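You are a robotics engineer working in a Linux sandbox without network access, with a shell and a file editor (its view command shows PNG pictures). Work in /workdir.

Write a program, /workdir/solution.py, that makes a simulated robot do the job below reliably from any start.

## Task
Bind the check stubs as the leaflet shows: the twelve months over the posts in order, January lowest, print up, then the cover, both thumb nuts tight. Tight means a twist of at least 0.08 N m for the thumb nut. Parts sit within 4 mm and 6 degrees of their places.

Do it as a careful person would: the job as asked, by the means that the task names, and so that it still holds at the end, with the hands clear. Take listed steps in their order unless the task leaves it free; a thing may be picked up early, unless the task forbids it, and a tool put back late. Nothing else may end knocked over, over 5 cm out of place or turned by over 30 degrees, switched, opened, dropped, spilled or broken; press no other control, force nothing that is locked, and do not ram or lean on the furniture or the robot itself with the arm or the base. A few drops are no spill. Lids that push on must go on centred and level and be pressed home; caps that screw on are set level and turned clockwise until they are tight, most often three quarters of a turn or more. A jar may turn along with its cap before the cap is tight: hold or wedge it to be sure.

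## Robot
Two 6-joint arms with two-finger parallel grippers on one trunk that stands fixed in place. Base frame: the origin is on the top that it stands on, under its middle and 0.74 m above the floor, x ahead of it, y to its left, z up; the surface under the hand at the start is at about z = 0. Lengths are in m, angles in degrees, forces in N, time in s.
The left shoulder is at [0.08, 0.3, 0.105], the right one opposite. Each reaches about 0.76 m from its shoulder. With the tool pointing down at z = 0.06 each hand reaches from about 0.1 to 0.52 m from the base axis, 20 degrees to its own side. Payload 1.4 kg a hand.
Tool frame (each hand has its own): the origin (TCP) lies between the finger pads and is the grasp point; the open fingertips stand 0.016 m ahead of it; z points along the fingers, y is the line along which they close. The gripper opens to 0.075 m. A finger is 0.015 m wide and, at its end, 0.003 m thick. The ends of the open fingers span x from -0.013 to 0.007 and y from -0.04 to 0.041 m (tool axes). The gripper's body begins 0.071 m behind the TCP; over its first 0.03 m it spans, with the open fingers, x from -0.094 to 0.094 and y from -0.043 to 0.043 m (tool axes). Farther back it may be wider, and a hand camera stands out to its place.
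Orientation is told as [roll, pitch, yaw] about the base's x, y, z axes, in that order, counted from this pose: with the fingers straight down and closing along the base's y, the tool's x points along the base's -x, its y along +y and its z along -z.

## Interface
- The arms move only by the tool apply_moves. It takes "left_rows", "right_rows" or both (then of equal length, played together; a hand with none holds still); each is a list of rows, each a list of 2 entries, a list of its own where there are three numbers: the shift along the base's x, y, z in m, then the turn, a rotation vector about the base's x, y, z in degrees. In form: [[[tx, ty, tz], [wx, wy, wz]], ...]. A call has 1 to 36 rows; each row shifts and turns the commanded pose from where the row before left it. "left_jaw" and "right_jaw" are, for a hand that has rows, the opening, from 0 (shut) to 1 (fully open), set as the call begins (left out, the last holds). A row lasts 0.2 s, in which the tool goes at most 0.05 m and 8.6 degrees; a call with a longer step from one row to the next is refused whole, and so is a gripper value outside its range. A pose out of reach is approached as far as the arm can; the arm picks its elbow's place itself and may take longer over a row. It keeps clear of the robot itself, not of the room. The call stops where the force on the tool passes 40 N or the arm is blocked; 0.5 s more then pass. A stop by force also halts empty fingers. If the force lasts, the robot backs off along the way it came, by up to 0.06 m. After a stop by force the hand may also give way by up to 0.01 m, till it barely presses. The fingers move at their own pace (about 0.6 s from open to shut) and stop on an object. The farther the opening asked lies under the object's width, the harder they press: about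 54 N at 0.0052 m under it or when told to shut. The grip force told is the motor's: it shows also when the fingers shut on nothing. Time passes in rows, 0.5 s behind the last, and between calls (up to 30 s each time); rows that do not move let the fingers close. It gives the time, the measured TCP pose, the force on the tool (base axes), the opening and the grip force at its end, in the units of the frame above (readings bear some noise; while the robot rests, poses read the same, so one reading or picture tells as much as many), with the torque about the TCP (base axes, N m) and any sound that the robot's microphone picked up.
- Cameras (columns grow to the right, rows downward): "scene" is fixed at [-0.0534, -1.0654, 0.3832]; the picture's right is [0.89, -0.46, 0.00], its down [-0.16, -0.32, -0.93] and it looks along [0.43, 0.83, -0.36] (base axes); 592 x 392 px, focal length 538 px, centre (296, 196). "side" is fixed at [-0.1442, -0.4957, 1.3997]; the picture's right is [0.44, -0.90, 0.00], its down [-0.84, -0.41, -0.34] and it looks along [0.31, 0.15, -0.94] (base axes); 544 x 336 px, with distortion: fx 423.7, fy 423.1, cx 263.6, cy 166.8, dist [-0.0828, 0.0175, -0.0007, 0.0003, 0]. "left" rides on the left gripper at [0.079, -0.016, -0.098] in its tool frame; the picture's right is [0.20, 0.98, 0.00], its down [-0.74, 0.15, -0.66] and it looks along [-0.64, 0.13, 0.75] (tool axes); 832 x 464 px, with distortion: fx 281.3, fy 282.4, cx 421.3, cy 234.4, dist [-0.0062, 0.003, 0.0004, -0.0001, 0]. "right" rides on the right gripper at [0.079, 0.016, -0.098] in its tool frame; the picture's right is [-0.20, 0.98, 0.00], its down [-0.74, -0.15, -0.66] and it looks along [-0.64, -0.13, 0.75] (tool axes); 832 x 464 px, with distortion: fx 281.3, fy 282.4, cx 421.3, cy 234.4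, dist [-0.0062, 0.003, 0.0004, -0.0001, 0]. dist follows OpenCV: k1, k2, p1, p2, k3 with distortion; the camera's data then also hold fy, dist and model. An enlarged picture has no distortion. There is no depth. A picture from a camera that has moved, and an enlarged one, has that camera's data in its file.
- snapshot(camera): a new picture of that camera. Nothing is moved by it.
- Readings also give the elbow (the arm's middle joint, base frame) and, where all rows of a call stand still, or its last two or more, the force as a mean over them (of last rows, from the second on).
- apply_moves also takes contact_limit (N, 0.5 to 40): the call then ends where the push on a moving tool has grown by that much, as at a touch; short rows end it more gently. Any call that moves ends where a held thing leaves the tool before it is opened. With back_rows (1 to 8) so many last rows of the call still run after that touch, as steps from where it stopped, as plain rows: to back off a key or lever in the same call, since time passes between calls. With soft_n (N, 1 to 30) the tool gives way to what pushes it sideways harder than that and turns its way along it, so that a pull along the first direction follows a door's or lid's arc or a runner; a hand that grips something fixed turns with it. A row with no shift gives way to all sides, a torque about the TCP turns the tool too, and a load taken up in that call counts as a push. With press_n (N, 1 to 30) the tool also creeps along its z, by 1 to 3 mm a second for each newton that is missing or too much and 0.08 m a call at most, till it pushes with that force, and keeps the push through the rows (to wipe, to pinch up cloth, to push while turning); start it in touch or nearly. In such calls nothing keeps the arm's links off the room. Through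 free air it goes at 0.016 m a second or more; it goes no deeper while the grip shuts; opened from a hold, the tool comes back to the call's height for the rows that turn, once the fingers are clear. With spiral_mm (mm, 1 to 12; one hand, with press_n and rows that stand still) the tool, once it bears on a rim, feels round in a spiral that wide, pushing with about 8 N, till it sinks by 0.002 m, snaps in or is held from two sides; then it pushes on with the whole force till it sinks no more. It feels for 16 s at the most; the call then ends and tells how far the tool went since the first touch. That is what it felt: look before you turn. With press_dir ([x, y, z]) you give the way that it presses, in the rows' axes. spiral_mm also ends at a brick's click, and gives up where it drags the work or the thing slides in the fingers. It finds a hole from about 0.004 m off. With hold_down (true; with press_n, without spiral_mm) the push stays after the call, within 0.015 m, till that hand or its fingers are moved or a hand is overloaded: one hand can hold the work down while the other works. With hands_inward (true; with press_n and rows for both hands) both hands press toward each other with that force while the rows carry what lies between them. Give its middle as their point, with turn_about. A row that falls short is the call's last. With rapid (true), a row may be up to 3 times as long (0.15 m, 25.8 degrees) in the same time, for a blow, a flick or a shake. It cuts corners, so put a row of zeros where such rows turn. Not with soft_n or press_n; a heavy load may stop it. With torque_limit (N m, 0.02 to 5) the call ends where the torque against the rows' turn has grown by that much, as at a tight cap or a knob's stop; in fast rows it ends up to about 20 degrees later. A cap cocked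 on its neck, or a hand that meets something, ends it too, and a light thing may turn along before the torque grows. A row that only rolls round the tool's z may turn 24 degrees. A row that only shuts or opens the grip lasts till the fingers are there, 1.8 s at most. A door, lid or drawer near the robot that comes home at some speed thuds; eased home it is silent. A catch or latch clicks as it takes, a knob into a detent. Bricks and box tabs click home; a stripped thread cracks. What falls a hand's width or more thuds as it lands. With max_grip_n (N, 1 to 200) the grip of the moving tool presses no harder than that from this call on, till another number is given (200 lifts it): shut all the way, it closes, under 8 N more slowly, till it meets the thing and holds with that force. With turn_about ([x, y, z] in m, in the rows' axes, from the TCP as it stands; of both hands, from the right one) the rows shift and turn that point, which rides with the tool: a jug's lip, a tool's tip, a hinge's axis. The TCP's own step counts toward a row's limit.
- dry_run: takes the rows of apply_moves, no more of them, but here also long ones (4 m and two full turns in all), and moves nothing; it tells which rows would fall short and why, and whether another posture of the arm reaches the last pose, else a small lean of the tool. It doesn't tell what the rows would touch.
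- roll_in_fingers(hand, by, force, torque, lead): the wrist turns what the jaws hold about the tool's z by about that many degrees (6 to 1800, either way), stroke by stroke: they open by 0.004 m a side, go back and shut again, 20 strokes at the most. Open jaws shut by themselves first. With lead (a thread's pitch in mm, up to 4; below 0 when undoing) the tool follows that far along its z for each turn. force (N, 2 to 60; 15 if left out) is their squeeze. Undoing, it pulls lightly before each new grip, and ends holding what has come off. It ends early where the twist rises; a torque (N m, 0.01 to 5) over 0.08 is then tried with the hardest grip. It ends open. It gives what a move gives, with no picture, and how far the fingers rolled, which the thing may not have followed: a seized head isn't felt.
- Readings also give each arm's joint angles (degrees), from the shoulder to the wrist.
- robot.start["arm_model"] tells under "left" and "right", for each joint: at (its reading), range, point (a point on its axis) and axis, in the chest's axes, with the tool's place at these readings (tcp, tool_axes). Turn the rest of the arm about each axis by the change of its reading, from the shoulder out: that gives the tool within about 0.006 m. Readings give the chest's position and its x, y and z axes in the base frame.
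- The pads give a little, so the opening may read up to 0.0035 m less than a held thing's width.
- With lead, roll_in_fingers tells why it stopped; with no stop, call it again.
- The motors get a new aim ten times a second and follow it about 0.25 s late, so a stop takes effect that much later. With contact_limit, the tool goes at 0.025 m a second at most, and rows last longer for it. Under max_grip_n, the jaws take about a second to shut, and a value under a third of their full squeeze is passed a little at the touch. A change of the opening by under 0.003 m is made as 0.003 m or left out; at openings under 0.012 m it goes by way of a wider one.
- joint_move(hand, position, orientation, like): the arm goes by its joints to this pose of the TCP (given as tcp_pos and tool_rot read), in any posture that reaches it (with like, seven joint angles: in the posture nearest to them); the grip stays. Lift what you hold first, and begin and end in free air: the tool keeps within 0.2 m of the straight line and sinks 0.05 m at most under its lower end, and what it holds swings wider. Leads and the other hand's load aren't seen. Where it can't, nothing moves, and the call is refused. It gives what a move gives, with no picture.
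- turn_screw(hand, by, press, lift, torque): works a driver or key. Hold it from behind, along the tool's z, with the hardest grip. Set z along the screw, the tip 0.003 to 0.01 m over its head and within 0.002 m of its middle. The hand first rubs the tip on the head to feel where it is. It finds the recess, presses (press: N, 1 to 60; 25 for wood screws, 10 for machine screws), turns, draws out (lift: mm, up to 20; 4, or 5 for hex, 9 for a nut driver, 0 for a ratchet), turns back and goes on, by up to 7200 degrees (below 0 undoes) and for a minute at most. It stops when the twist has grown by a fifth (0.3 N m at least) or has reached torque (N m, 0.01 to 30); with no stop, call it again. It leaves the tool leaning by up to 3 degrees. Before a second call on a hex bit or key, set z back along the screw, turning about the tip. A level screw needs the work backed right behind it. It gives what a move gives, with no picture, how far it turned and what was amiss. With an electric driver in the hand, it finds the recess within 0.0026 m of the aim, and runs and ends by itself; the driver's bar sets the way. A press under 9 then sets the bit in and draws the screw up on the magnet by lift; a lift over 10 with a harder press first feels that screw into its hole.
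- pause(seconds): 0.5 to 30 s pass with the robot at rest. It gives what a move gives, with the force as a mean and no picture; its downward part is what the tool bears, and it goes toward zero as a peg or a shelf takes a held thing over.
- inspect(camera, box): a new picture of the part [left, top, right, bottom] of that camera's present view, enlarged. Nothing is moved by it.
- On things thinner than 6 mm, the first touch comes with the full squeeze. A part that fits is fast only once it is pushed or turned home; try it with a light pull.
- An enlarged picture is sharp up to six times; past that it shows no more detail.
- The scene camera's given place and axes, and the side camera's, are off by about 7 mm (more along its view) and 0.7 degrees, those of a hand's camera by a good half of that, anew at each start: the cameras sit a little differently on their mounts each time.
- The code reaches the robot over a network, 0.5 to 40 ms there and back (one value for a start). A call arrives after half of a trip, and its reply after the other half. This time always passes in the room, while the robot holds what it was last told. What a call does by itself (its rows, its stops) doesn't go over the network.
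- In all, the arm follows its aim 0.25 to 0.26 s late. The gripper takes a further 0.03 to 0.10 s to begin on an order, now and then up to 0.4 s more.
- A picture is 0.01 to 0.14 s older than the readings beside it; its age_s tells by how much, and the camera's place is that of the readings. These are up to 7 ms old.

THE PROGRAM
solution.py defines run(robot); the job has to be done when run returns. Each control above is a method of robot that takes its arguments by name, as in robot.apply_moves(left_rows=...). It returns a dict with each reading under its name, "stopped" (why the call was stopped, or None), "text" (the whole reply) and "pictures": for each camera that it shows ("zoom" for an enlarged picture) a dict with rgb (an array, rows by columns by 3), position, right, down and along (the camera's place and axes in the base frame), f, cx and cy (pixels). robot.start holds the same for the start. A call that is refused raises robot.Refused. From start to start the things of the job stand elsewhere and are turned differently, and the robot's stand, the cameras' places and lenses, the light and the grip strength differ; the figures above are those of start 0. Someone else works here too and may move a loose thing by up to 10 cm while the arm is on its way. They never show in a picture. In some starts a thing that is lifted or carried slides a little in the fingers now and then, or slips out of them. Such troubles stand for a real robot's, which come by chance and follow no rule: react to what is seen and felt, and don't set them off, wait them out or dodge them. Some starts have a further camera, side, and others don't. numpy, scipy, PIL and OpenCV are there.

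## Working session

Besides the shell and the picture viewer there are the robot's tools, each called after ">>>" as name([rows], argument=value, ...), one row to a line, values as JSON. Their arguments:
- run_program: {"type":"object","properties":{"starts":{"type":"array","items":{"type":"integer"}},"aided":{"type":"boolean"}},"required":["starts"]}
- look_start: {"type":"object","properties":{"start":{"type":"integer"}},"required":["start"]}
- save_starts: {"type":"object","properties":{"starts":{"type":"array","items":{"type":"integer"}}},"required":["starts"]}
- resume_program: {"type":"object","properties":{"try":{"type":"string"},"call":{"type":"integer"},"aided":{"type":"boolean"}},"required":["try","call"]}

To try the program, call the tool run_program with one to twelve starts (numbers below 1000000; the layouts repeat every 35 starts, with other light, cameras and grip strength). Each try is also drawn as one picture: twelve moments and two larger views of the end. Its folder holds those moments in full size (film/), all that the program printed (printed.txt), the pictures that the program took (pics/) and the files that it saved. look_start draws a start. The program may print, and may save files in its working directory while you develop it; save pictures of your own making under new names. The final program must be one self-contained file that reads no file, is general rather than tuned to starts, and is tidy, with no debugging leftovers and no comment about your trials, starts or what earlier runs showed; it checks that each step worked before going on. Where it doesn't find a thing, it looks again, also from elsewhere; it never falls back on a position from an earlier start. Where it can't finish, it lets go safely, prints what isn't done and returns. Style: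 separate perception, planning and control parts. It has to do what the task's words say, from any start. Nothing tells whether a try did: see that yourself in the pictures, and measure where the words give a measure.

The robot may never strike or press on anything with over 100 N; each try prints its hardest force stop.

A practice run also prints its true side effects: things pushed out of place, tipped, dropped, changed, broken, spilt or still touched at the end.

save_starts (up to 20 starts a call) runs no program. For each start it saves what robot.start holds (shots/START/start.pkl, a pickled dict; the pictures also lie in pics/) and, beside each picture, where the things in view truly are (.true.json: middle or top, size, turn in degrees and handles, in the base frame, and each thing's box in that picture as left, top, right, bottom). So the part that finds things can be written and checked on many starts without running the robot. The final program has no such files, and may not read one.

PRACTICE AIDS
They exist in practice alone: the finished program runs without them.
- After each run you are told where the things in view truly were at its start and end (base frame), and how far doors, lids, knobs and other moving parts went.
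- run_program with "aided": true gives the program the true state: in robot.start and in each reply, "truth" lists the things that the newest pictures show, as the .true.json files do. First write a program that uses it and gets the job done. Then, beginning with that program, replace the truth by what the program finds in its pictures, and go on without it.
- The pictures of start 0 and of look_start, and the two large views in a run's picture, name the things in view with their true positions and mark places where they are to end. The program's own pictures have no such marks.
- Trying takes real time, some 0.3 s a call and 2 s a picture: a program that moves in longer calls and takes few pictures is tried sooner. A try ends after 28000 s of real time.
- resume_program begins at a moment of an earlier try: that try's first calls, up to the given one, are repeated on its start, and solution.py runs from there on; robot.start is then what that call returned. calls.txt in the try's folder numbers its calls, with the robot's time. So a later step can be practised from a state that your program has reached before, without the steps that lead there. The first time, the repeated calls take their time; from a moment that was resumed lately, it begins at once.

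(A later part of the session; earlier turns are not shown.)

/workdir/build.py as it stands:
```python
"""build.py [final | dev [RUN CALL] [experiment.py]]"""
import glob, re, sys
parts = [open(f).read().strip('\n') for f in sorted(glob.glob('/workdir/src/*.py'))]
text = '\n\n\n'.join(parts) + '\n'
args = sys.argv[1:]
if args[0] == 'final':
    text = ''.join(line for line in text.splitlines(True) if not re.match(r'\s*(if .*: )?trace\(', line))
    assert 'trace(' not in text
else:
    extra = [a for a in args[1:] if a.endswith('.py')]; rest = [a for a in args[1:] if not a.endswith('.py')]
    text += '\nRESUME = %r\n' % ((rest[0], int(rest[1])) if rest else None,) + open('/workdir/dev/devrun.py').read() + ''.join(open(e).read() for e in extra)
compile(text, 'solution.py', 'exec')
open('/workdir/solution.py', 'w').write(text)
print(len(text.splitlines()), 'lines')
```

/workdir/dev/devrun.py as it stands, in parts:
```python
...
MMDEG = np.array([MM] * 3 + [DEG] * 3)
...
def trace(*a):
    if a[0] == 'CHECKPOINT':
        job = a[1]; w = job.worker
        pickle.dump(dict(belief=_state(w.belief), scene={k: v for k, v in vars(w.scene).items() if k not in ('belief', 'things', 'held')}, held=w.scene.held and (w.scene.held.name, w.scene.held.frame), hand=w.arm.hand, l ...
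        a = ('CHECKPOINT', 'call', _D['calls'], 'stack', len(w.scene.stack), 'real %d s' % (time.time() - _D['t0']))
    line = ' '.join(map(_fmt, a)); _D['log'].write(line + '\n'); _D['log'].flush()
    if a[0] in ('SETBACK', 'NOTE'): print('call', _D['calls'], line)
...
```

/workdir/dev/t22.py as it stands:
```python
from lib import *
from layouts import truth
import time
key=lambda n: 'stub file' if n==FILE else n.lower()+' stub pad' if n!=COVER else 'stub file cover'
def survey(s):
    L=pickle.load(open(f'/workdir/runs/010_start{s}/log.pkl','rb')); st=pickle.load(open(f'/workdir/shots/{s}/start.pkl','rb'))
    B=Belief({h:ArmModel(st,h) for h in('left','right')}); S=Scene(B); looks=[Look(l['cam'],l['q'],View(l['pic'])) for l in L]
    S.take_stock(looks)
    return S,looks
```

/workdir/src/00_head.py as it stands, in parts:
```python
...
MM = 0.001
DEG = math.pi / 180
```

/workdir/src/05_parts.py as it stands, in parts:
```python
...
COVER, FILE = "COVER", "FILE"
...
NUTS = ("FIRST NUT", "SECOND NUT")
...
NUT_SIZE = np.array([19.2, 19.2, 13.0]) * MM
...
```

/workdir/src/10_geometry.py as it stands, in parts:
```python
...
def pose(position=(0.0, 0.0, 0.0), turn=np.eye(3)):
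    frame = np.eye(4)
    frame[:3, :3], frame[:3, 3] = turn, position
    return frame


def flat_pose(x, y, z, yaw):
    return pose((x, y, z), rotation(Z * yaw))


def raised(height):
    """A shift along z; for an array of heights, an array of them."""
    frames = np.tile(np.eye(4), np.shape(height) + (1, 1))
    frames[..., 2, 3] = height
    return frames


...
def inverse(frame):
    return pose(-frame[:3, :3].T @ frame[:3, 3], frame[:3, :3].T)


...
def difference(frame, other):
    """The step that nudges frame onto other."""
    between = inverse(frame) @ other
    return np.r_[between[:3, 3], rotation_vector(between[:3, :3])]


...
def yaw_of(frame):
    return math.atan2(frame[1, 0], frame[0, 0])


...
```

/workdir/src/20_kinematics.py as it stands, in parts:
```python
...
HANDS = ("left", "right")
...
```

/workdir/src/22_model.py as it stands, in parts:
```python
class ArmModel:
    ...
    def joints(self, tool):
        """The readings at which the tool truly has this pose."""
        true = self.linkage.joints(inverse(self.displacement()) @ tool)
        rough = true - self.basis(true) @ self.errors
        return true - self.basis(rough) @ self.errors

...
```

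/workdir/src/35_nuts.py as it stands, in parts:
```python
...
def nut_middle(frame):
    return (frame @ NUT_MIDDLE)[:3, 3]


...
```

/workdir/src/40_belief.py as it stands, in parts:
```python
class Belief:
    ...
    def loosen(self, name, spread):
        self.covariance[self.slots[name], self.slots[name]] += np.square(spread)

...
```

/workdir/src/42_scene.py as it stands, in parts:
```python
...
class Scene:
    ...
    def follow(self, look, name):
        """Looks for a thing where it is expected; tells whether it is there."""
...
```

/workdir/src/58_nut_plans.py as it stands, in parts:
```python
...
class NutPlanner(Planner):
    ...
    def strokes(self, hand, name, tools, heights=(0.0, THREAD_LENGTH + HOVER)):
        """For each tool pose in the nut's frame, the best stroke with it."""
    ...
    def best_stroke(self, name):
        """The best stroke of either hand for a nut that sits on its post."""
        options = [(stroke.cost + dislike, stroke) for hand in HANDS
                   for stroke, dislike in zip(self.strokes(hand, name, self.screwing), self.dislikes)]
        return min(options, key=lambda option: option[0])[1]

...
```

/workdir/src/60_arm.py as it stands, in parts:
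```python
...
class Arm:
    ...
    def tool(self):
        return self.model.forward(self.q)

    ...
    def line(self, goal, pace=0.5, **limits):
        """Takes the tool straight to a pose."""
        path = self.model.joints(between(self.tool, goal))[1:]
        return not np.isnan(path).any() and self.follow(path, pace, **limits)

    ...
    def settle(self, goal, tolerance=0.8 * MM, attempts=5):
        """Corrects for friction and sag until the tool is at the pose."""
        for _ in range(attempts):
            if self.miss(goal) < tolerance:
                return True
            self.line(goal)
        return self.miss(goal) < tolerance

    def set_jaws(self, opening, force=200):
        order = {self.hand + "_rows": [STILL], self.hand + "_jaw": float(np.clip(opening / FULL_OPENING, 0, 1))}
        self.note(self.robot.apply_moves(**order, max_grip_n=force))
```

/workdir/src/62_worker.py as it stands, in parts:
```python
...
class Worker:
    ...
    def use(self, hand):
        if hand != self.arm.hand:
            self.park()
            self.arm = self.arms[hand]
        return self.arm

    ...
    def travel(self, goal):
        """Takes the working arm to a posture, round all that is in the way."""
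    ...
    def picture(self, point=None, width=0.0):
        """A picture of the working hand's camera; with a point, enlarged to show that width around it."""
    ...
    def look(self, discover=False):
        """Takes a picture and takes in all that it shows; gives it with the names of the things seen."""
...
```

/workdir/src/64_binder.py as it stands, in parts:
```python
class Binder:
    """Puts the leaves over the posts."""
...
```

```bash
cd /workdir && ls runs && ls runs/016_start3 && cat runs/016_start3/trace.txt | cut -c1-260 && cat dev/v.py dev/rl.py dev/lib.py dev/mock.py dev/mockall.sh
```

```text
002_start1
004_start13
005_start13
006_start48
007_start13
008_start48
009_start48
010_start0
010_start12
010_start15
010_start21
010_start3
010_start5
011_start3
012_start3
013_start3
014_start28
015_start3
016_start3
017_start3
calls.txt
film
film.png
look_0543.pkl
look_0544.pkl
look_0546.pkl
look_0547.pkl
look_0549.pkl
look_0550.pkl
look_0552.pkl
look_0553.pkl
look_0555.pkl
look_0556.pkl
look_0558.pkl
look_0559.pkl
look_0561.pkl
look_0562.pkl
look_0564.pkl
look_0565.pkl
pics
printed.txt
solution.py
start.pkl
state_562.pkl
state_565.pkl
trace.txt
#543 snapshot left
#544 inspect left [324, 149, 514, 255]
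held 0.978 88 [-0.01 -0.    0.    0.02  0.01  0.  ]
follow FILE False 0.737 14 [-0.1  -0.96 -0.12 -0.18  0.02  0.13] 5.12
saw COV
NOTE start [ 0.82 -0.09 10.95 -0.15  0.11  0.  ] F [0.0, 0.5, -1.0] [0.02, 0.0, 0.01]
#545 l apply 2  d [-0.8  0.2 -6.9] t 720 [287.6 -52.  171.5] F [-0.4, -2.0, 3.0] T [0.02, 0.04, -0.01] w 17.8 16.2  
#546 snapshot left
#547 inspect left [324, 149, 514, 255]
held 0.989 89 [ 0.22  0.05 -0.02 -0.03  0.34 -0.  ]
follow FILE False 0.842 16 [ 0.09 -0.94 -0.19 -0.21  0.02  0.25] 6.29
saw COV
NOTE pushed [ 1.12 -0.   10.19 -0.73 -0.02 -0.01] F [-0.4, -2.0, 3.0] [0.02, 0.04, -0.01]
#548 l apply 10 {'press_n': 5, 'press_dir': [0, 0, -1]} d [0. 0. 0.] t 722 [288.  -51.8 171. ] F [0.1, -0.3, 5.9] T [0.01, 0.08, -0.02] w 17.8 16.1  
NOTE ["left joints allow a turn about the tool's z of: [160.0, -70.0]"] None
#549 snapshot left
#550 inspect left [324, 149, 514, 255]
held 1 90 [-0.09 -0.04  0.03 -0.09  0.05 -0.  ]
follow FILE False 0.722 13 [ 0.32 -0.73 -0.16 -0.26 -0.13  0.24] 5.11
saw COV
NOTE pressed [ 1.17  0.04 10.23 -1.36 -0.73 -0.01] F [0.1, -0.3, 5.9] [0.01, 0.08, -0.02]
#551 l apply 10 {'press_n': 5, 'press_dir': [0, 0, -1], 'spiral_mm': 3} d [0. 0. 0.] t 739 [283.8 -52.  164.1] F [0.1, -0.4, 7.0] T [0.05, -0.21, 0.07] w 18.0 17.1  
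NOTE ["left joints allow a turn about the tool's z of: [170.0, -70.0]", 'the left tool went since the first touch: [-0.0024, 0.0004, -0.0055]'] None
#552 snapshot left
#553 inspect left [324, 149, 514, 255]
held 0.977 86 [ 0.18 -0.13  1.59  2.21  7.92  0.15]
follow FILE False 0.917 11 [-0.45 -0.08  0.04  0.01  0.01 -0.05] 1.12
saw COV
NOTE spiral [-1.53  0.79  7.    0.03  0.55  2.39] F [0.1, -0.4, 7.0] [0.05, -0.21, 0.07]
#554 l apply 9  d [ 3.5 -0.8 -1.6] t 742 [286.1 -51.8 162.5] F [-1.7, 4.2, 4.3] T [-0.12, -0.12, 0.12] w 18.0 16.8  
#555 snapshot left
#556 inspect left [324, 152, 515, 258]
held 0.966 84 [-0.01  0.25  0.45 -3.03 -0.5   0.01]
follow FILE False 0.75 9 [-0.23 -0.02  0.03 -0.02 -0.   -0.04] 0.247
saw COV
NOTE turned True [ -1.63   1.17   7.03   0.13   0.55 -29.37] F [-1.7, 4.2, 4.3] [-0.12, -0.12, 0.12]
#557 l apply 8  d [ 3.3 -2.   0.4] t 744 [287.9 -52.  162.9] F [1.3, 3.1, 6.9] T [-0.02, 0.13, 0.08] w 18.0 17.3  
#558 snapshot left
#559 inspect left [323, 152, 515, 259]
held 1 86 [ 0.33  0.18  0.29 -2.32 -0.9   0.02]
follow FILE True 0.862 25 [-0.04 -0.96  0.08 -0.61 -0.11  0.25] 10.5
saw COV FIL
NOTE turned True [ -1.     0.52   6.8    0.58   0.07 -60.05] F [1.3, 3.1, 6.9] [-0.02, 0.13, 0.08]
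#560 l apply 8  d [ 2.4 -2.   2.3] t 746 [289.5 -53.3 164.4] F [0.0, 3.9, 7.1] T [0.0, 0.13, 0.01] w 18.3 18.4  
#561 snapshot left
#562 inspect left [323, 153, 514, 260]
held 0.967 87 [-0.02  0.17  0.32 -1.48 -1.52  0.02]
follow FILE False 1 38 [-1.73 -1.46 -0.73 -0.05  0.4   0.3 ] 36.6
saw COV
NOTE turned True [ -1.26   0.78   6.79   0.35   0.35 -90.33] F [0.0, 3.9, 7.1] [0.0, 0.13, 0.01]
CHECKPOINT call 562 stack 13 real 296 s
#563 l apply 1 {'left_jaw': 0.3893333333333333, 'max_grip_n': 200} d [0. 0. 0.] t 748 [286.1 -54.2 159. ] F [1.9, 1.6, 6.4] T [0.12, 0.04, 0.01] w 29.3 0  
#564 snapshot left
follow FILE True 0.851 63 [-2.37  0.49 -0.27 -0.17  0.29  0.76] 16.8
saw FIL
#565 inspect left [327, 164, 521, 272]
follow FIRST NUT True 0.912 104 [ 0.12  1.24  0.44  0.07 -0.3  -0.  ] 0.376
NOTE free [ -0.62   0.14   7.19   0.09   0.15 -15.38]
CHECKPOINT call 565 stack 13 real 305 s
exec(open('/workdir/dev/rl.py').read())
ims=[]
for n in map(int,sys.argv[2:]):
    L=load(sys.argv[1],n); v=L['view']; im=v.rgb.astype(np.uint8).copy(); back=inverse(L['camera'])
    if L['held']:
        name,fr=L['held']; overlay(v,barrel_outline(fr) if name in NUTS else leaf_outline(v,name,fr),fr,im,(0,255,0))
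    for name,f in L['things'].items():
        fr=back@f
        if fr[2,3]>.03: overlay(v,tip_outline(v,fr) if 'TIP' in name else barrel_outline(fr) if name in NUTS else file_outline(v,stack_height(L['stack']),fr) if name==FILE else leaf_outline(v,name,fr)[::2],fr,im)
    cv2.putText(im,str(n),(5,25),0,.8,(255,255,0),2); ims.append(im)
mont(ims,size=(832,464) if len(ims)<5 else (624,348),cols=2 if len(ims)<5 else 3)
exec(open('/workdir/dev/lib.py').read())
def load(run, n):
    L = pickle.load(open('/workdir/runs/%s/look_%04d.pkl' % (run, n), 'rb'))
    p = dict(L['pic']); p['rgb'] = cv2.imdecode(p['rgb'], 1); L['view'] = View(p); L['pic'] = p
    return L
def overlay(view, outline, frame, img=None, colour=(255, 0, 0), scale=1):
    img = cv2.resize(view.rgb.astype(np.uint8), None, fx=scale, fy=scale, interpolation=cv2.INTER_CUBIC) if img is None else img
    for u, v in view.project(carry(frame, outline.points)):
        if abs(u) < 5000 and abs(v) < 5000: cv2.circle(img, (int(((u + .5) * scale - .5) * 8), int(((v + .5) * scale - .5) * 8)), 6, colour, -1, cv2.LINE_AA, 3)
    return img
import glob,sys,pickle
for _f in sorted(glob.glob('/workdir/src/*.py')): exec(compile(open(_f).read(),_f,'exec'))
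MMDEG=np.array([MM]*3+[DEG]*3)
def trace(*a): pass
np.set_printoptions(suppress=True,linewidth=170,precision=4)
def mont(ims,out='/workdir/dev/m.png',cols=2,size=None):
    size=size or ims[0].shape[1::-1]
    T=[cv2.resize(np.clip(i if i.ndim==3 else np.dstack([i]*3),0,255).astype(np.uint8),size,interpolation=cv2.INTER_AREA) for i in ims]
    while len(T)%cols: T.append(np.zeros_like(T[0]))
    cv2.imwrite(out,np.vstack([np.hstack(T[i:i+cols]) for i in range(0,len(T),cols)])[...,::-1])
from t22 import *
NOM=truth(3)
def true_frame(t,h):
    # tilt direction unknown: level at the highest point's height for tilted things
    return flat_pose(*t['centre'][:2],t['centre'][2]+h/2,t['yaw']*DEG)
def mock(s):
    st=pickle.load(open(f'/workdir/shots/{s}/start.pkl','rb')); T=truth(s); B=Belief({h:ArmModel(st,h) for h in HANDS}); S=Scene(B)
    for h,m in B.models.items(): B.trust_home(h,3*MM)
    d=np.median([np.subtract(T[k]['centre'],NOM[k]['centre'])[:2] for k in T if 'pad' in k and k in NOM and abs(T[k]['yaw']+90)<7 and abs(NOM[k]['yaw']+90)<7],0); d=np.round(d/.05)*.05
    S.mat=flat_pose(.299+d[0],-.097+d[1],MAT_TOP,0); S.leaflet=S.mat@pose((.164,-.235,-MAT_TOP)); S.cloths=[(S.mat@flat_pose(.02,-.46,-.006,0),np.array([.22,.18])),(S.mat@flat_pose(.24,.47,-.006,0),np.array([.24,.2]))]
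    for n in LEAVES:
        if key(n) in T:
            f=true_frame(T[key(n)],size_of(n)[2]); f[2,3]=max(f[2,3],size_of(n)[2]+(MAT_TOP if S.ground_under(n,f)!=0 else 0)); B.place(n,f,np.zeros(6))
    B.place(FILE,flat_pose(*T['stub file']['centre'][:2],.018,T['stub file']['yaw']*DEG),np.zeros(6))
    for n,t in zip(NUTS,[t for k,t in T.items() if 'nut' in k]): B.place(n,true_frame(t,.013),np.zeros(6))
    return S,st
def describe(g):
    z=g.tool[:3,2]; s=1 if g.tool[1,1]>0 else -1; return '%s%+d a%d'%(g.hand[0],s,round(-math.atan2(z[0]*s,-z[2])/DEG))
def act(S,P,n,mv):
    g,spot=mv.grip,mv.spot; m=S.belief.models[g.hand]; a=m.joints(raised(APPROACH)@S.things[n]@g.tool); txt=''
    if router_for(S,g.hand,g.opening).route(posture(g.hand,PARKED),a) is None: txt+=' NOROUTE1'
    c,lean,low=P.threading(g.hand,n,g.tool[None]); b=m.joints((P.over_posts(n,HOVER)@lean[0] if spot is None else raised(APPROACH)@spot)@g.tool)
    S.belief.forget(n); S.held=Held(n,inverse(g.tool@m.mount))
    if router_for(S,g.hand,.052).route(a,b) is None: txt+=' NOROUTE2'
    S.held=None; txt+=' '+describe(g)+' u%d'%(g.tool[0,3]/MM)
    if spot is None: return txt+' c%.1f f%d'%(mv.cost,(low[0]+POST_HEIGHT-stack_height(S.stack))/MM)
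    S.belief.place(n,spot,np.zeros(6)); return txt+' >'
if __name__=='__main__':
  for s in map(int,sys.argv[1:]):
    S,st=mock(s); P=LeafPlanner(S); out=[]; t=time.time()
    for n in LEAVES:
        for o in S.loose_leaves():
            mv=o!=n and P.precaution(o)
            if mv: out.append('EARLY '+o[:3]+act(S,P,o,mv))
        txt=n[:3]
        if n not in S.things: S.stack.append(n); continue
        for k in range(3):
            mv=P.plan(n)
            if mv.grip is None: txt+=' NONE'; break
            txt+=act(S,P,n,mv)
            if mv.spot is None: break
        S.stack.append(n); out.append(txt)
    print(s,'%.0fs'%(time.time()-t),' | '.join(out),flush=True)
cd /workdir/dev; (python3 mock.py $(seq 0 2 34) > a.txt &  python3 mock.py $(seq 1 2 33) > b.txt; wait); sort -n a.txt b.txt > all.txt; python3 - <<'F'
import re
for l in open('/workdir/dev/all.txt'):
    p=l.strip().split(' | '); print(' '.join(p[0].split()[:2]),'re',l.count('>'),'maxc',max(map(float,re.findall(r' c([\d.]+|inf)',l))),'fall',max(map(int,re.findall(r' f(\d+)',l))),[x for x in p if 'NO' in x.replace('NOV','') or x.count('>')>1 or 'EARLY' in x])
F
```

```bash
cd /workdir && cat > dev/x5.py <<'F'

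def EXPERIMENT(job):
    w, S = job.worker, job.scene
    P = NutPlanner(S); name = NUTS[0]; arm = w.arm; H = arm.hand
    arm.line(raised(40 * MM) @ arm.tool)
    w.look()
    trace('NOTE', [(h, round(l / DEG), round(s.cost, 2), round(s.angle / DEG)) for h in HANDS for l, s in zip(P.SCREWING_LEANS, P.strokes(h, name, P.screwing))])
    st = P.best_stroke(name)
    arm = w.use(st.hand); H = arm.hand
    trace('NOTE', H, st.tool[:3, 2], st.angle / DEG)
    def height(): return (inverse(S.things[COVER]) @ S.things[name])[2, 3] - NUT_SIZE[2]
    def axis(): return pose(S.things[name][:3, 3], S.things[FILE][:3, :3])
    def at(h=0, a=0): return axis() @ flat_pose(0, 0, h + 1.5 * MM, -a) @ st.tool
    def see():
        w.belief.loosen(name, np.r_[1 * MM, 1 * MM, 1 * MM, 0.3 * DEG, 0.3 * DEG, 0]); w.belief.loosen(COVER, Binder.JOSTLED); w.belief.loosen(FILE, Binder.JOSTLED)
        w.look(); ok = S.follow(w.picture(nut_middle(S.things[name]), w.CLOSE_UP), name)
        trace('NOTE', 'seen', ok, 'h %.2f' % (height() / MM), S.things[COVER][:3, 3] / MM, yaw_of(S.things[COVER]) / DEG, 'tool', difference(at(), arm.tool) / MMDEG)
    def turn(a, pace, **k):
        about = axis(); rel = inverse(about) @ arm.tool
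        return arm.follow(arm.model.joints(np.array([about @ flat_pose(0, 0, -max(b, 0) * 0.8 * MM / (2 * math.pi), -b) @ rel for b in np.linspace(0, a, 13)[1:]])), pace, **k)
    arm.set_jaws(30 * MM)
    w.travel(arm.model.joints(at(25 * MM))); see()
    arm.line(at()); 
    for k in range(44):
        if k % 2 == 0: see()
        arm.settle(at(), 1.2 * MM, 3)
        arm.set_jaws(0, 20)
        ok = turn(st.angle, 1.0, torque_limit=0.12)
        if not ok: trace('NOTE', k, 'stopped', arm.reply['stopped'], yaw_of(inverse(axis()) @ arm.tool @ inverse(st.tool)) / DEG)
        arm.set_jaws(30 * MM)
        if not ok and height() < 1 * MM: break
        turn(yaw_of(inverse(axis()) @ arm.tool @ inverse(st.tool)), 1.0)
    see()
    arm.line(raised(40 * MM) @ arm.tool)
    trace('CHECKPOINT', job)
F
python3 build.py dev 016_start3 565 dev/x5.py
```

```text
2385 lines
```

>>> resume_program(try="016_start3", call=565, aided=true)

```text
start 3: the program ran to its end; ended at 1234 s after 294 calls; force stops 0; side effects: none; picture: runs/018_start3/film.png
truly, at the start (base frame, m): stub file middle [0.269, -0.097, 0.081], turned -89.0 degrees; january stub pad middle [0.306, -0.379, 0.011], turned -87.0 degrees; february stub pad middle [0.176, -0.246, 0.011], turned -119.0 degrees; march stub pad middle [0.398, -0.241, 0.011], turned -89.0 degrees; april stub pad middle [0.295, 0.051, 0.011], turned -85.0 degrees; may stub pad middle [0.147, 0.195, 0.011], turned 104.0 degrees; june stub pad middle [0.436, 0.054, 0.011], turned 92.0 degrees; july stub pad middle [0.185, -0.386, 0.011], turned 51.0 degrees; august stub pad middle [0.401, -0.377, 0.011], turned -89.0 degrees; september stub pad middle [0.303, -0.243, 0.011], turned -85.0 degrees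; october stub pad middle [0.19, 0.06, 0.011], turned 1.0 degrees; november stub pad middle [0.387, 0.189, 0.011], turned -87.0 degrees; december stub pad middle [0.292, 0.187, 0.011], turned -92.0 degrees; stub file cover middle [0.394, -0.094, 0.01], turned -91.0 degrees; thumb nut middle [0.197, -0.128, 0.013], turned -76.0 degrees; thumb nut middle [0.145, -0.019, 0.01], turned -29.0 degrees
truly, at the end (base frame, m): stub file middle [0.269, -0.097, 0.081], turned -89.0 degrees; january stub pad middle [0.27, -0.098, 0.023], turned -90.0 degrees; march stub pad middle [0.269, -0.098, 0.043], turned -89.0 degrees; april stub pad middle [0.269, -0.098, 0.053], turned -89.0 degrees; may stub pad middle [0.269, -0.098, 0.063], turned -89.0 degrees; june stub pad middle [0.269, -0.098, 0.072], turned -89.0 degrees; july stub pad middle [0.269, -0.098, 0.082], turned -89.0 degrees; august stub pad middle [0.269, -0.098, 0.092], turned -89.0 degrees; september stub pad middle [0.269, -0.097, 0.102], turned -89.0 degrees; october stub pad middle [0.268, -0.097, 0.112], turned -89.0 degrees; november stub pad middle [0.269, -0.098, 0.122], turned -89.0 degrees; december stub pad middle [0.268, -0.098, 0.132], turned -89.0 degrees; stub file cover middle [0.268, -0.097, 0.141], turned -89.0 degrees; thumb nut middle [0.283, -0.062, 0.154], turned -86.0 degrees; thumb nut middle [0.144, -0.019, 0.01], turned -27.0 degrees; sorting board middle [0.299, -0.096, 0.003], turned -89.0 degrees
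and): the torque grew by the amount asked; the commanded pose is now the measured one -30.9
call 763 NOTE seen True h 1.79 [268.05 -98.53 145.6 ] -88.6 tool [ 0.92  0.1  -0.98 -0.09  0.43  0.39]
call 777 NOTE seen True h 1.83 [267.97 -98.7  145.61] -88.8 tool [-3.26  0.46  1.11  0.17 -0.11  0.56]
call 782 NOTE 32 stopped stopped in row 4 (right hand): the torque grew by the amount asked; the commanded pose is now the measured one -13.2
call 787 NOTE 33 stopped stopped in row 7 (right hand): the torque grew by the amount asked; the commanded pose is now the measured one -30.7
call 791 NOTE seen True h 2.07 [267.94 -98.76 145.64] -88.8 tool [ 0.85 -0.07 -0.49  0.21  0.03 -0.15]
call 799 NOTE 35 stopped stopped in row 7 (right hand): the torque grew by the amount asked; the commanded pose is now the measured one -31.2
call 803 NOTE seen True h 1.78 [267.87 -98.79 145.64] -88.8 tool [-0.5   0.02 -1.23 -0.14 -0.16 -0.37]
call 806 NOTE 36 stopped stopped in row 8 (right hand): the torque grew by the amount asked; the commanded pose is now the measured one -31
call 813 NOTE 37 stopped stopped in row 8 (right hand): the torque grew by the amount asked; the commanded pose is now the measured one -31.1
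call 817 NOTE seen True h 1.68 [267.63 -98.96 145.63] -88.8 tool [ 0.02  0.02 -0.98 -0.11  0.13  0.09]
call 819 NOTE 38 stopped stopped in row 14 (right hand): the torque grew by the amount asked; the commanded pose is now the measured one -79.5
call 826 NOTE 39 stopped stopped in row 7 (right hand): the torque grew by the amount asked; the commanded pose is now the measured one -31.6
call 830 NOTE seen True h 1.87 [267.69 -98.87 145.64] -89 tool [ 1.18 -0.26 -1.69  0.1   0.17  0.07]
call 835 NOTE 40 stopped stopped in row 7 (right hand): the torque grew by the amount asked; the commanded pose is now the measured one -31.2
call 839 NOTE 41 stopped stopped in row 7 (right hand): the torque grew by the amount asked; the commanded pose is now the measured one -31.1
call 843 NOTE seen True h 1.71 [267.77 -98.78 145.65] -89 tool [ 0.86 -0.03 -1.44  0.22  1.03 -0.1 ]
call 848 NOTE 42 stopped stopped in row 7 (right hand): the torque grew by the amount asked; the commanded pose is now the measured one -31
call 854 NOTE 43 stopped stopped in row 7 (right hand): the torque grew by the amount asked; the commanded pose is now the measured one -31.4
call 858 NOTE seen True h 1.75 [267.65 -98.67 145.65] -89 tool [-0.15  0.   -0.54  0.02  0.75  0.17]
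calls 859 real 1825 s stack 13
```

```bash
cd /workdir && ls runs | tail -3 && grep NOTE runs/018_start3/trace.txt | cut -c1-250 | sed 's/the torque grew by the amount asked; the commanded pose is now the measured one/TQ/' | head -60
```

```text
016_start3
017_start3
018_start3
NOTE [('left', -35, np.float64(0.0), 90), ('left', -30, np.float64(0.0), 90), ('left', -25, np.float64(0.09), 90), ('left', -20, np.float64(0.78), 60), ('left', -15, np.float64(inf), 90), ('left', -10, np.float64(inf), 90), ('left', -5, np.float64(in
NOTE right [-0.26 -0.   -0.97] 90
NOTE seen True h 6.47 [267.85 -98.22 145.11] -88.2 tool [ -4.88  -1.53 -25.35   0.46   0.14   0.65]
NOTE seen True h 6.51 [268.03 -98.23 145.15] -88.3 tool [-0.93 -0.07  1.72 -0.58 -0.09 -0.32]
NOTE seen True h 6.23 [267.88 -98.24 145.25] -88.1 tool [-1.06  0.6   1.38 -0.09  0.1   0.3 ]
NOTE seen True h 5.88 [267.82 -98.15 145.36] -88.2 tool [-1.24 -1.77 -0.03  0.15 -0.04  0.22]
NOTE seen True h 4.91 [267.61 -98.52 145.29] -88.3 tool [-2.29 -0.77  0.22  0.58 -0.17  1.13]
NOTE seen True h 4.54 [267.45 -98.87 145.25] -88.2 tool [-1.71  0.39  0.59 -0.46 -0.07 -0.12]
NOTE seen True h 4.29 [267.47 -99.03 145.25] -88.4 tool [-2.85  0.39  0.36 -0.09 -0.04 -0.48]
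NOTE seen True h 3.97 [267.56 -98.9  145.27] -88.3 tool [-0.72  0.28  0.09 -0.11  0.35 -0.52]
NOTE seen True h 3.72 [267.57 -98.77 145.31] -88.2 tool [-0.85  1.24 -0.78 -0.19 -0.25 -0.29]
NOTE seen True h 3.34 [267.86 -98.83 145.35] -88.5 tool [-0.1   0.93 -0.39  0.34  0.12  1.09]
NOTE seen True h 3.04 [267.8  -98.58 145.38] -88.4 tool [-0.22 -0.29 -0.07  0.34 -0.11 -0.06]
NOTE seen True h 2.73 [267.84 -98.28 145.45] -88.3 tool [-2.71  0.4   0.22  0.06 -0.12  0.11]
NOTE seen True h 2.39 [267.9  -98.07 145.52] -88.3 tool [-2.21 -0.23 -0.36  0.26 -0.21  0.22]
NOTE 23 stopped stopped in row 6 (right hand): TQ -26.2
NOTE seen True h 1.88 [267.82 -98.34 145.54] -88.2 tool [-2.11  0.78  0.39 -0.3  -0.28 -0.87]
NOTE 24 stopped stopped in row 7 (right hand): TQ -33.4
NOTE 25 stopped stopped in row 7 (right hand): TQ -30.8
NOTE seen True h 1.90 [267.8  -98.28 145.56] -88.4 tool [-0.55  0.5   0.25  0.25  0.37  0.5 ]
NOTE seen True h 1.88 [267.93 -98.41 145.56] -88.6 tool [-3.31 -0.28  1.23  0.18 -0.1   0.43]
NOTE 28 stopped stopped in row 7 (right hand): TQ -30.4
NOTE 29 stopped stopped in row 7 (right hand): TQ -30.9
NOTE seen True h 1.79 [268.05 -98.53 145.6 ] -88.6 tool [ 0.92  0.1  -0.98 -0.09  0.43  0.39]
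NOTE seen True h 1.83 [267.97 -98.7  145.61] -88.8 tool [-3.26  0.46  1.11  0.17 -0.11  0.56]
NOTE 32 stopped stopped in row 4 (right hand): TQ -13.2
NOTE 33 stopped stopped in row 7 (right hand): TQ -30.7
NOTE seen True h 2.07 [267.94 -98.76 145.64] -88.8 tool [ 0.85 -0.07 -0.49  0.21  0.03 -0.15]
NOTE 35 stopped stopped in row 7 (right hand): TQ -31.2
NOTE seen True h 1.78 [267.87 -98.79 145.64] -88.8 tool [-0.5   0.02 -1.23 -0.14 -0.16 -0.37]
NOTE 36 stopped stopped in row 8 (right hand): TQ -31
NOTE 37 stopped stopped in row 8 (right hand): TQ -31.1
NOTE seen True h 1.68 [267.63 -98.96 145.63] -88.8 tool [ 0.02  0.02 -0.98 -0.11  0.13  0.09]
NOTE 38 stopped stopped in row 14 (right hand): TQ -79.5
NOTE 39 stopped stopped in row 7 (right hand): TQ -31.6
NOTE seen True h 1.87 [267.69 -98.87 145.64] -89 tool [ 1.18 -0.26 -1.69  0.1   0.17  0.07]
NOTE 40 stopped stopped in row 7 (right hand): TQ -31.2
NOTE 41 stopped stopped in row 7 (right hand): TQ -31.1
NOTE seen True h 1.71 [267.77 -98.78 145.65] -89 tool [ 0.86 -0.03 -1.44  0.22  1.03 -0.1 ]
NOTE 42 stopped stopped in row 7 (right hand): TQ -31
NOTE 43 stopped stopped in row 7 (right hand): TQ -31.4
NOTE seen True h 1.75 [267.65 -98.67 145.65] -89 tool [-0.15  0.   -0.54  0.02  0.75  0.17]
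```

```bash
cd /workdir && sed -n 1,400p runs/018_start3/trace.txt | grep -v "^follow\|^saw\|snapshot\|inspect" | sed 's/the torque grew by the amount asked; the commanded pose is now the measured one/TQ/; s/max_grip_n/g/; s/right_jaw/j/' | awk '/#(59[0-9]|60[0-5]|7[12][0-9]|73[0-9]|74[0-9]|75[0-9]) /' | cut -c1-230; head -c 1500 runs/018_start3/printed.txt | head -5; cd dev; python3 v.py 018_start3 858 857 791 600 2>&1 | tail -2; ls ../runs/018_start3 | head -20
```

```text
#590 r apply 1 {'j': 0.0, 'g': 20} d [0. 0. 0.] t 785 [279.5 -60.7 175.3] F [2.4, 1.4, 2.7] T [-0.03, 0.07, 0.02] w 18.3 17.1  
#591 r apply 15 {'torque_limit': 0.12} d [-1.4  3.7 -0.3] t 789 [278.8 -58.2 175. ] F [-1.3, -1.8, 0.8] T [0.12, -0.01, 0.03] w 18.3 17.3  
#592 r apply 1 {'j': 0.4, 'g': 200} d [0. 0. 0.] t 790 [279. -58. 175.] F [0.4, -0.3, -0.8] T [0.0, 0.0, 0.02] w 30.1 0.1  
#593 r apply 15  d [ 2.  -1.1  0.1] t 793 [281.6 -58.9 175.5] F [-2.5, -1.0, -1.4] T [-0.01, -0.02, -0.06] w 30.1 0.2  
#594 r apply 1  d [-1.  -2.1 -0.6] t 794 [280.9 -60.2 174.7] F [-0.7, -0.4, 0.1] T [0.0, -0.03, -0.03] w 30.1 0  
#595 r apply 1 {'j': 0.0, 'g': 20} d [0. 0. 0.] t 796 [279.3 -60.  174.6] F [-3.0, -2.7, 0.3] T [0.06, -0.01, 0.05] w 18.3 16.7  
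#596 r apply 15 {'torque_limit': 0.12} d [ 0.1  3.8 -0.3] t 799 [278.9 -57.7 174.4] F [-1.1, -1.7, -1.5] T [0.07, 0.03, 0.04] w 18.3 17.3  
#597 r apply 1 {'j': 0.4, 'g': 200} d [0. 0. 0.] t 800 [279.8 -57.4 174.5] F [-0.4, 0.2, -1.5] T [0.01, 0.0, -0.04] w 30.1 0  
#598 r apply 14  d [ 0.7 -2.   0. ] t 804 [281.9 -60.1 175. ] F [-1.1, -1.6, -1.1] T [0.01, -0.01, -0.03] w 30.1 0.1  
#601 r apply 1  d [-1.8 -1.2 -0.4] t 805 [280.1 -60.9 173.3] F [1.8, 3.0, 2.5] T [-0.06, 0.0, -0.06] w 30.1 0.1  
#602 r apply 1  d [ 0.  -0.4  1.3] t 805 [279.6 -60.2 174.2] F [2.8, 2.6, 3.1] T [-0.01, 0.04, 0.02] w 30.1 0  
#603 r apply 1 {'j': 0.0, 'g': 20} d [0. 0. 0.] t 807 [279.1 -60.7 174.2] F [-1.9, -1.8, -0.3] T [-0.03, 0.03, 0.08] w 18.3 17  
#604 r apply 15 {'torque_limit': 0.12} d [-1.9  4.  -0.2] t 810 [277.6 -57.7 174.2] F [-3.3, -3.6, -0.7] T [0.11, -0.01, 0.1] w 18.3 16.8  
#605 r apply 1 {'j': 0.4, 'g': 200} d [0. 0. 0.] t 811 [277.1 -57.9 174.2] F [-0.5, -1.3, -1.2] T [-0.01, -0.01, 0.01] w 30.1 0  
#710 r apply 15 {'torque_limit': 0.12} d [-2.3  4.5 -0.3] t 1005 [277.9 -57.2 172.1] F [-1.5, -1.8, -0.2] T [0.04, 0.02, 0.02] w 17.8 16.3  
#711 r apply 1 {'j': 0.4, 'g': 200} d [0. 0. 0.] t 1006 [278.2 -57.5 172.1] F [0.5, 0.4, -0.6] T [-0.01, 0.0, 0.02] w 29.9 0.1  
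#712 r apply 14  d [ 2.4 -2.9  0. ] t 1010 [279.8 -58.6 172.1] F [-2.9, -2.8, -2.5] T [0.04, -0.01, 0.0] w 29.9 0.1  
#715 r apply 1  d [-0.2 -2.1 -1. ] t 1010 [280.6 -60.5 170.5] F [1.1, 1.6, 0.1] T [-0.01, -0.03, 0.0] w 29.9 0.1  
#716 r apply 1 {'j': 0.0, 'g': 20} d [0. 0. 0.] t 1012 [279.9 -60.8 170.3] F [-0.3, 0.1, 0.9] T [0.0, -0.03, -0.03] w 17.8 15.9  
#717 r apply 15 {'torque_limit': 0.12} d [-2.1  3.4 -0.2] t 1017 [278.6 -58.  170.2] F [-0.1, -1.0, 0.3] T [0.04, -0.02, 0.05] w 17.8 16.1  
#718 r apply 1 {'j': 0.4, 'g': 200} d [0. 0. 0.] t 1018 [278.2 -57.7 170.2] F [-0.7, -0.5, -1.1] T [0.01, -0.03, 0.02] w 29.9 0.1  
#719 r apply 14  d [ 2.8 -2.3  0. ] t 1021 [280.3 -60.8 171.2] F [-0.9, -0.4, -1.0] T [0.02, 0.0, -0.04] w 29.9 0  
#720 r apply 1 {'j': 0.0, 'g': 20} d [0. 0. 0.] t 1023 [279.9 -60.8 171.2] F [-1.2, -1.4, 0.3] T [-0.03, -0.03, -0.01] w 17.8 16.9  
#721 r apply 15 {'torque_limit': 0.12} d [-1.7  4.3 -0.2] t 1025 [279.8 -58.6 171.4] F [-0.9, 0.2, 0.5] T [0.01, -0.02, -0.1] w 18.0 18.4 STOP stopped in row 6 (right hand): TQ 
#722 r apply 1 {'j': 0.4, 'g': 200} d [0. 0. 0.] t 1026 [279.9 -58.7 171.3] F [-0.3, -0.2, 0.2] T [0.0, -0.02, -0.06] w 30.1 0.1  
#723 r apply 6  d [ 0.6 -0.3 -0.1] t 1028 [279.8 -59.2 171.1] F [-2.2, 0.1, -0.6] T [-0.02, -0.02, -0.04] w 30.1 0.1  
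#726 r apply 1  d [ 0.8 -2.1 -0.2] t 1029 [280.8 -60.2 171.2] F [1.0, 0.6, 0.9] T [0.0, -0.01, -0.02] w 30.1 0.1  
#727 r apply 1  d [-0.2 -1.1 -0.3] t 1030 [281.2 -61.4 171. ] F [0.4, 0.5, 0.6] T [0.02, -0.01, -0.01] w 30.1 0.1  
#728 r apply 1 {'j': 0.0, 'g': 20} d [0. 0. 0.] t 1031 [279.5 -61.5 170. ] F [-0.2, -1.4, 0.2] T [0.11, -0.1, 0.01] w 18.0 16.1  
#729 r apply 15 {'torque_limit': 0.12} d [-2.5  4.9 -0.1] t 1034 [278.5 -59.7 170. ] F [-0.2, -1.2, 0.9] T [0.03, -0.01, -0.05] w 18.3 17.8 STOP stopped in row 7 (right hand): TQ 
#730 r apply 1 {'j': 0.4, 'g': 200} d [0. 0. 0.] t 1035 [278.6 -59.8 170. ] F [0.9, -0.2, 0.1] T [0.01, 0.02, 0.01] w 30.1 0.1  
#731 r apply 7  d [ 1.4 -0.9 -0.2] t 1037 [279.7 -61.2 170.6] F [0.9, 1.0, 0.6] T [-0.02, 0.01, -0.03] w 30.1 0  
#732 r apply 1 {'j': 0.0, 'g': 20} d [0. 0. 0.] t 1039 [279.7 -60.7 170.6] F [-0.5, -0.1, 0.2] T [0.03, 0.02, 0.09] w 18.3 16.8  
#733 r apply 15 {'torque_limit': 0.12} d [-1.7  4.1 -0.2] t 1042 [278.6 -59.2 170.8] F [-0.2, -1.3, 0.3] T [0.04, -0.04, -0.08] w 18.0 17.8 STOP stopped in row 7 (right hand): TQ 
#734 r apply 1 {'j': 0.4, 'g': 200} d [0. 0. 0.] t 1043 [278.7 -59.4 170.8] F [0.4, -0.1, 0.6] T [0.02, 0.01, -0.03] w 30.1 0.1  
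#735 r apply 7  d [ 1.1 -0.8 -0.2] t 1045 [279.2 -59.9 170.6] F [-0.8, -0.9, -0.8] T [-0.05, 0.0, -0.03] w 30.1 0  
#738 r apply 1 {'j': 0.0, 'g': 20} d [0. 0. 0.] t 1046 [279.2 -59.1 170.7] F [-1.4, -2.6, -0.3] T [0.02, -0.01, 0.06] w 18.3 17.4  
#739 r apply 15 {'torque_limit': 0.12} d [-0.3  2.7 -0.2] t 1053 [279.7 -57.4 170.8] F [-0.3, 0.0, -0.8] T [0.05, -0.01, 0.12] w 18.3 18.2  
#740 r apply 1 {'j': 0.4, 'g': 200} d [0. 0. 0.] t 1054 [279.7 -57.5 170.9] F [-1.1, 0.4, 0.8] T [0.0, -0.03, 0.02] w 30.1 0  
#741 r apply 14  d [ 1.1 -2.1  0. ] t 1057 [280.4 -59.4 170.8] F [-2.3, -2.6, -1.4] T [0.04, 0.0, -0.06] w 30.1 0.1  
#742 r apply 1  d [-0.4 -0.9 -0. ] t 1058 [279.6 -60.  171. ] F [-0.2, 0.3, 0.4] T [0.02, 0.0, 0.0] w 30.1 0  
#743 r apply 1  d [ 1.  -0.8 -0.2] t 1059 [280.6 -60.  170.7] F [1.3, 1.9, 2.0] T [0.0, 0.05, -0.01] w 30.1 0  
#744 r apply 1 {'j': 0.0, 'g': 20} d [0. 0. 0.] t 1060 [279.5 -59.9 170.3] F [-2.3, -2.5, 0.5] T [0.06, -0.02, 0.03] w 18.3 16.4  
#745 r apply 15 {'torque_limit': 0.12} d [-0.1  3.7 -0.2] t 1066 [280.9 -57.9 170.6] F [-3.0, -2.7, -0.5] T [0.03, -0.05, 0.08] w 18.3 18.4  
#746 r apply 1 {'j': 0.4, 'g': 200} d [0. 0. 0.] t 1067 [280.5 -57.4 170.7] F [0.0, -2.0, 0.6] T [0.0, -0.04, 0.01] w 30.1 0.1  
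#747 r apply 14  d [ 0.2 -0.4  0.1] t 1070 [280.5 -57.5 170.7] F [-1.6, -0.7, -0.7] T [-0.03, 0.01, -0.04] w 30.1 0.1  
#750 r apply 1  d [-0.3 -3.5  0.3] t 1071 [280.4 -59.7 170.1] F [1.6, 2.4, 1.3] T [-0.01, 0.0, 0.0] w 30.1 0.1  
#751 r apply 1  d [ 0.5 -1.9  0.9] t 1072 [282.  -61.5 170.5] F [0.9, 0.9, -0.4] T [-0.04, 0.01, -0.02] w 30.1 0  
#752 r apply 1  d [-1.  -0.2  0.5] t 1072 [281.2 -61.6 170.9] F [0.9, 0.6, 1.3] T [-0.02, 0.0, -0.02] w 30.1 0.1  
#753 r apply 1 {'j': 0.0, 'g': 20} d [0. 0. 0.] t 1074 [280.4 -62.5 171. ] F [-0.7, 0.7, -0.5] T [-0.01, -0.07, -0.09] w 18.3 16.4  
#754 r apply 15 {'torque_limit': 0.12} d [-2.5  5.1 -0.2] t 1077 [277.5 -61.9 170.8] F [0.2, -0.2, 0.0] T [0.05, 0.01, -0.05] w 18.0 17.5 STOP stopped in row 7 (right hand): TQ 
#755 r apply 1 {'j': 0.4, 'g': 200} d [0. 0. 0.] t 1078 [277.7 -62.1 170.8] F [-0.2, 0.9, 0.0] T [-0.02, 0.0, -0.05] w 29.9 0  
#756 r apply 7  d [ 2.5 -1.1 -0.2] t 1080 [279.5 -62.5 170.6] F [-2.5, -2.9, -2.9] T [0.02, -0.01, -0.04] w 29.9 0.1  
#757 r apply 1  d [1.4 1.3 0.2] t 1081 [280.3 -61.5 170.8] F [2.6, 1.0, 1.4] T [0.01, 0.04, 0.05] w 29.9 0.1  
#758 r apply 1 {'j': 0.0, 'g': 20} d [0. 0. 0.] t 1083 [280.2 -61.9 171.1] F [1.9, 3.4, 2.7] T [-0.06, -0.02, -0.13] w 18.3 16.5  
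#759 r apply 15 {'torque_limit': 0.12} d [-2.2  4.9 -0.2] t 1086 [277.8 -61.2 171.2] F [-0.3, -0.8, 0.9] T [0.01, 0.06, -0.02] w 18.0 17.1 STOP stopped in row 7 (right hand): TQ 
call 567 NOTE [('left', -35, np.float64(0.0), 90), ('left', -30, np.float64(0.0), 90), ('left', -25, np.float64(0.09), 90), ('left', -20, np.float64(0.78), 60), ('left', -15, np.float64(inf), 90), ('left', -10, np.float64(inf), 90), ('left', -5, np.float64(inf), 90), ('left', 0, np.float64(inf), 90), ('left', 5, np.float64(inf), 90), ('left', 10, np.float64(inf), 90), ('left', 15, np.float64(inf), 90), ('left', 20, np.float64(inf), 90), ('right', -35, np.float64(0.0), 90), ('right', -30, np.float64(0.0), 90), ('right', -25, np.float64(0.0), 90), ('right', -20, np.float64(0.0), 90), ('right', -15, np.float64(0.0), 90), ('right', -10, np.float64(0.24), 90), ('right', -5, np.float64(inf), 90), ('right', 0, np.float64(inf), 90), ('right', 5, np.float64(inf), 90), ('right', 10, np.float64(inf), 90), ('right', 15, np.float64(inf), 90), ('right', 20, np.float64(inf), 90)]
call 568 NOTE right [-0.26 -0.   -0.97] 90
call 572 NOTE seen True h 6.47 [267.85 -98.22 145.11] -88.2 tool [ -4.88  -1.53 -25.35   0.46   0.14   0.65]
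call 575 NOTE seen True h 6.51 [268.03 -98.23 145.15] -88.3 tool [-0.93 -0.07  1.72 -0.58 -0.09 -0.32]
call 587 NOTE seen True h 6.23 [267.88 -98.24 145.25] -88.1 tool [-1.06  0.6   1.38 -0.09  0.1   0.3 ]
calls.txt
film
film.png
look_0567.pkl
look_0571.pkl
look_0572.pkl
look_0574.pkl
look_0575.pkl
look_0586.pkl
look_0587.pkl
look_0599.pkl
look_0600.pkl
look_0614.pkl
look_0615.pkl
look_0625.pkl
look_0626.pkl
look_0639.pkl
look_0640.pkl
look_0653.pkl
look_0654.pkl
```

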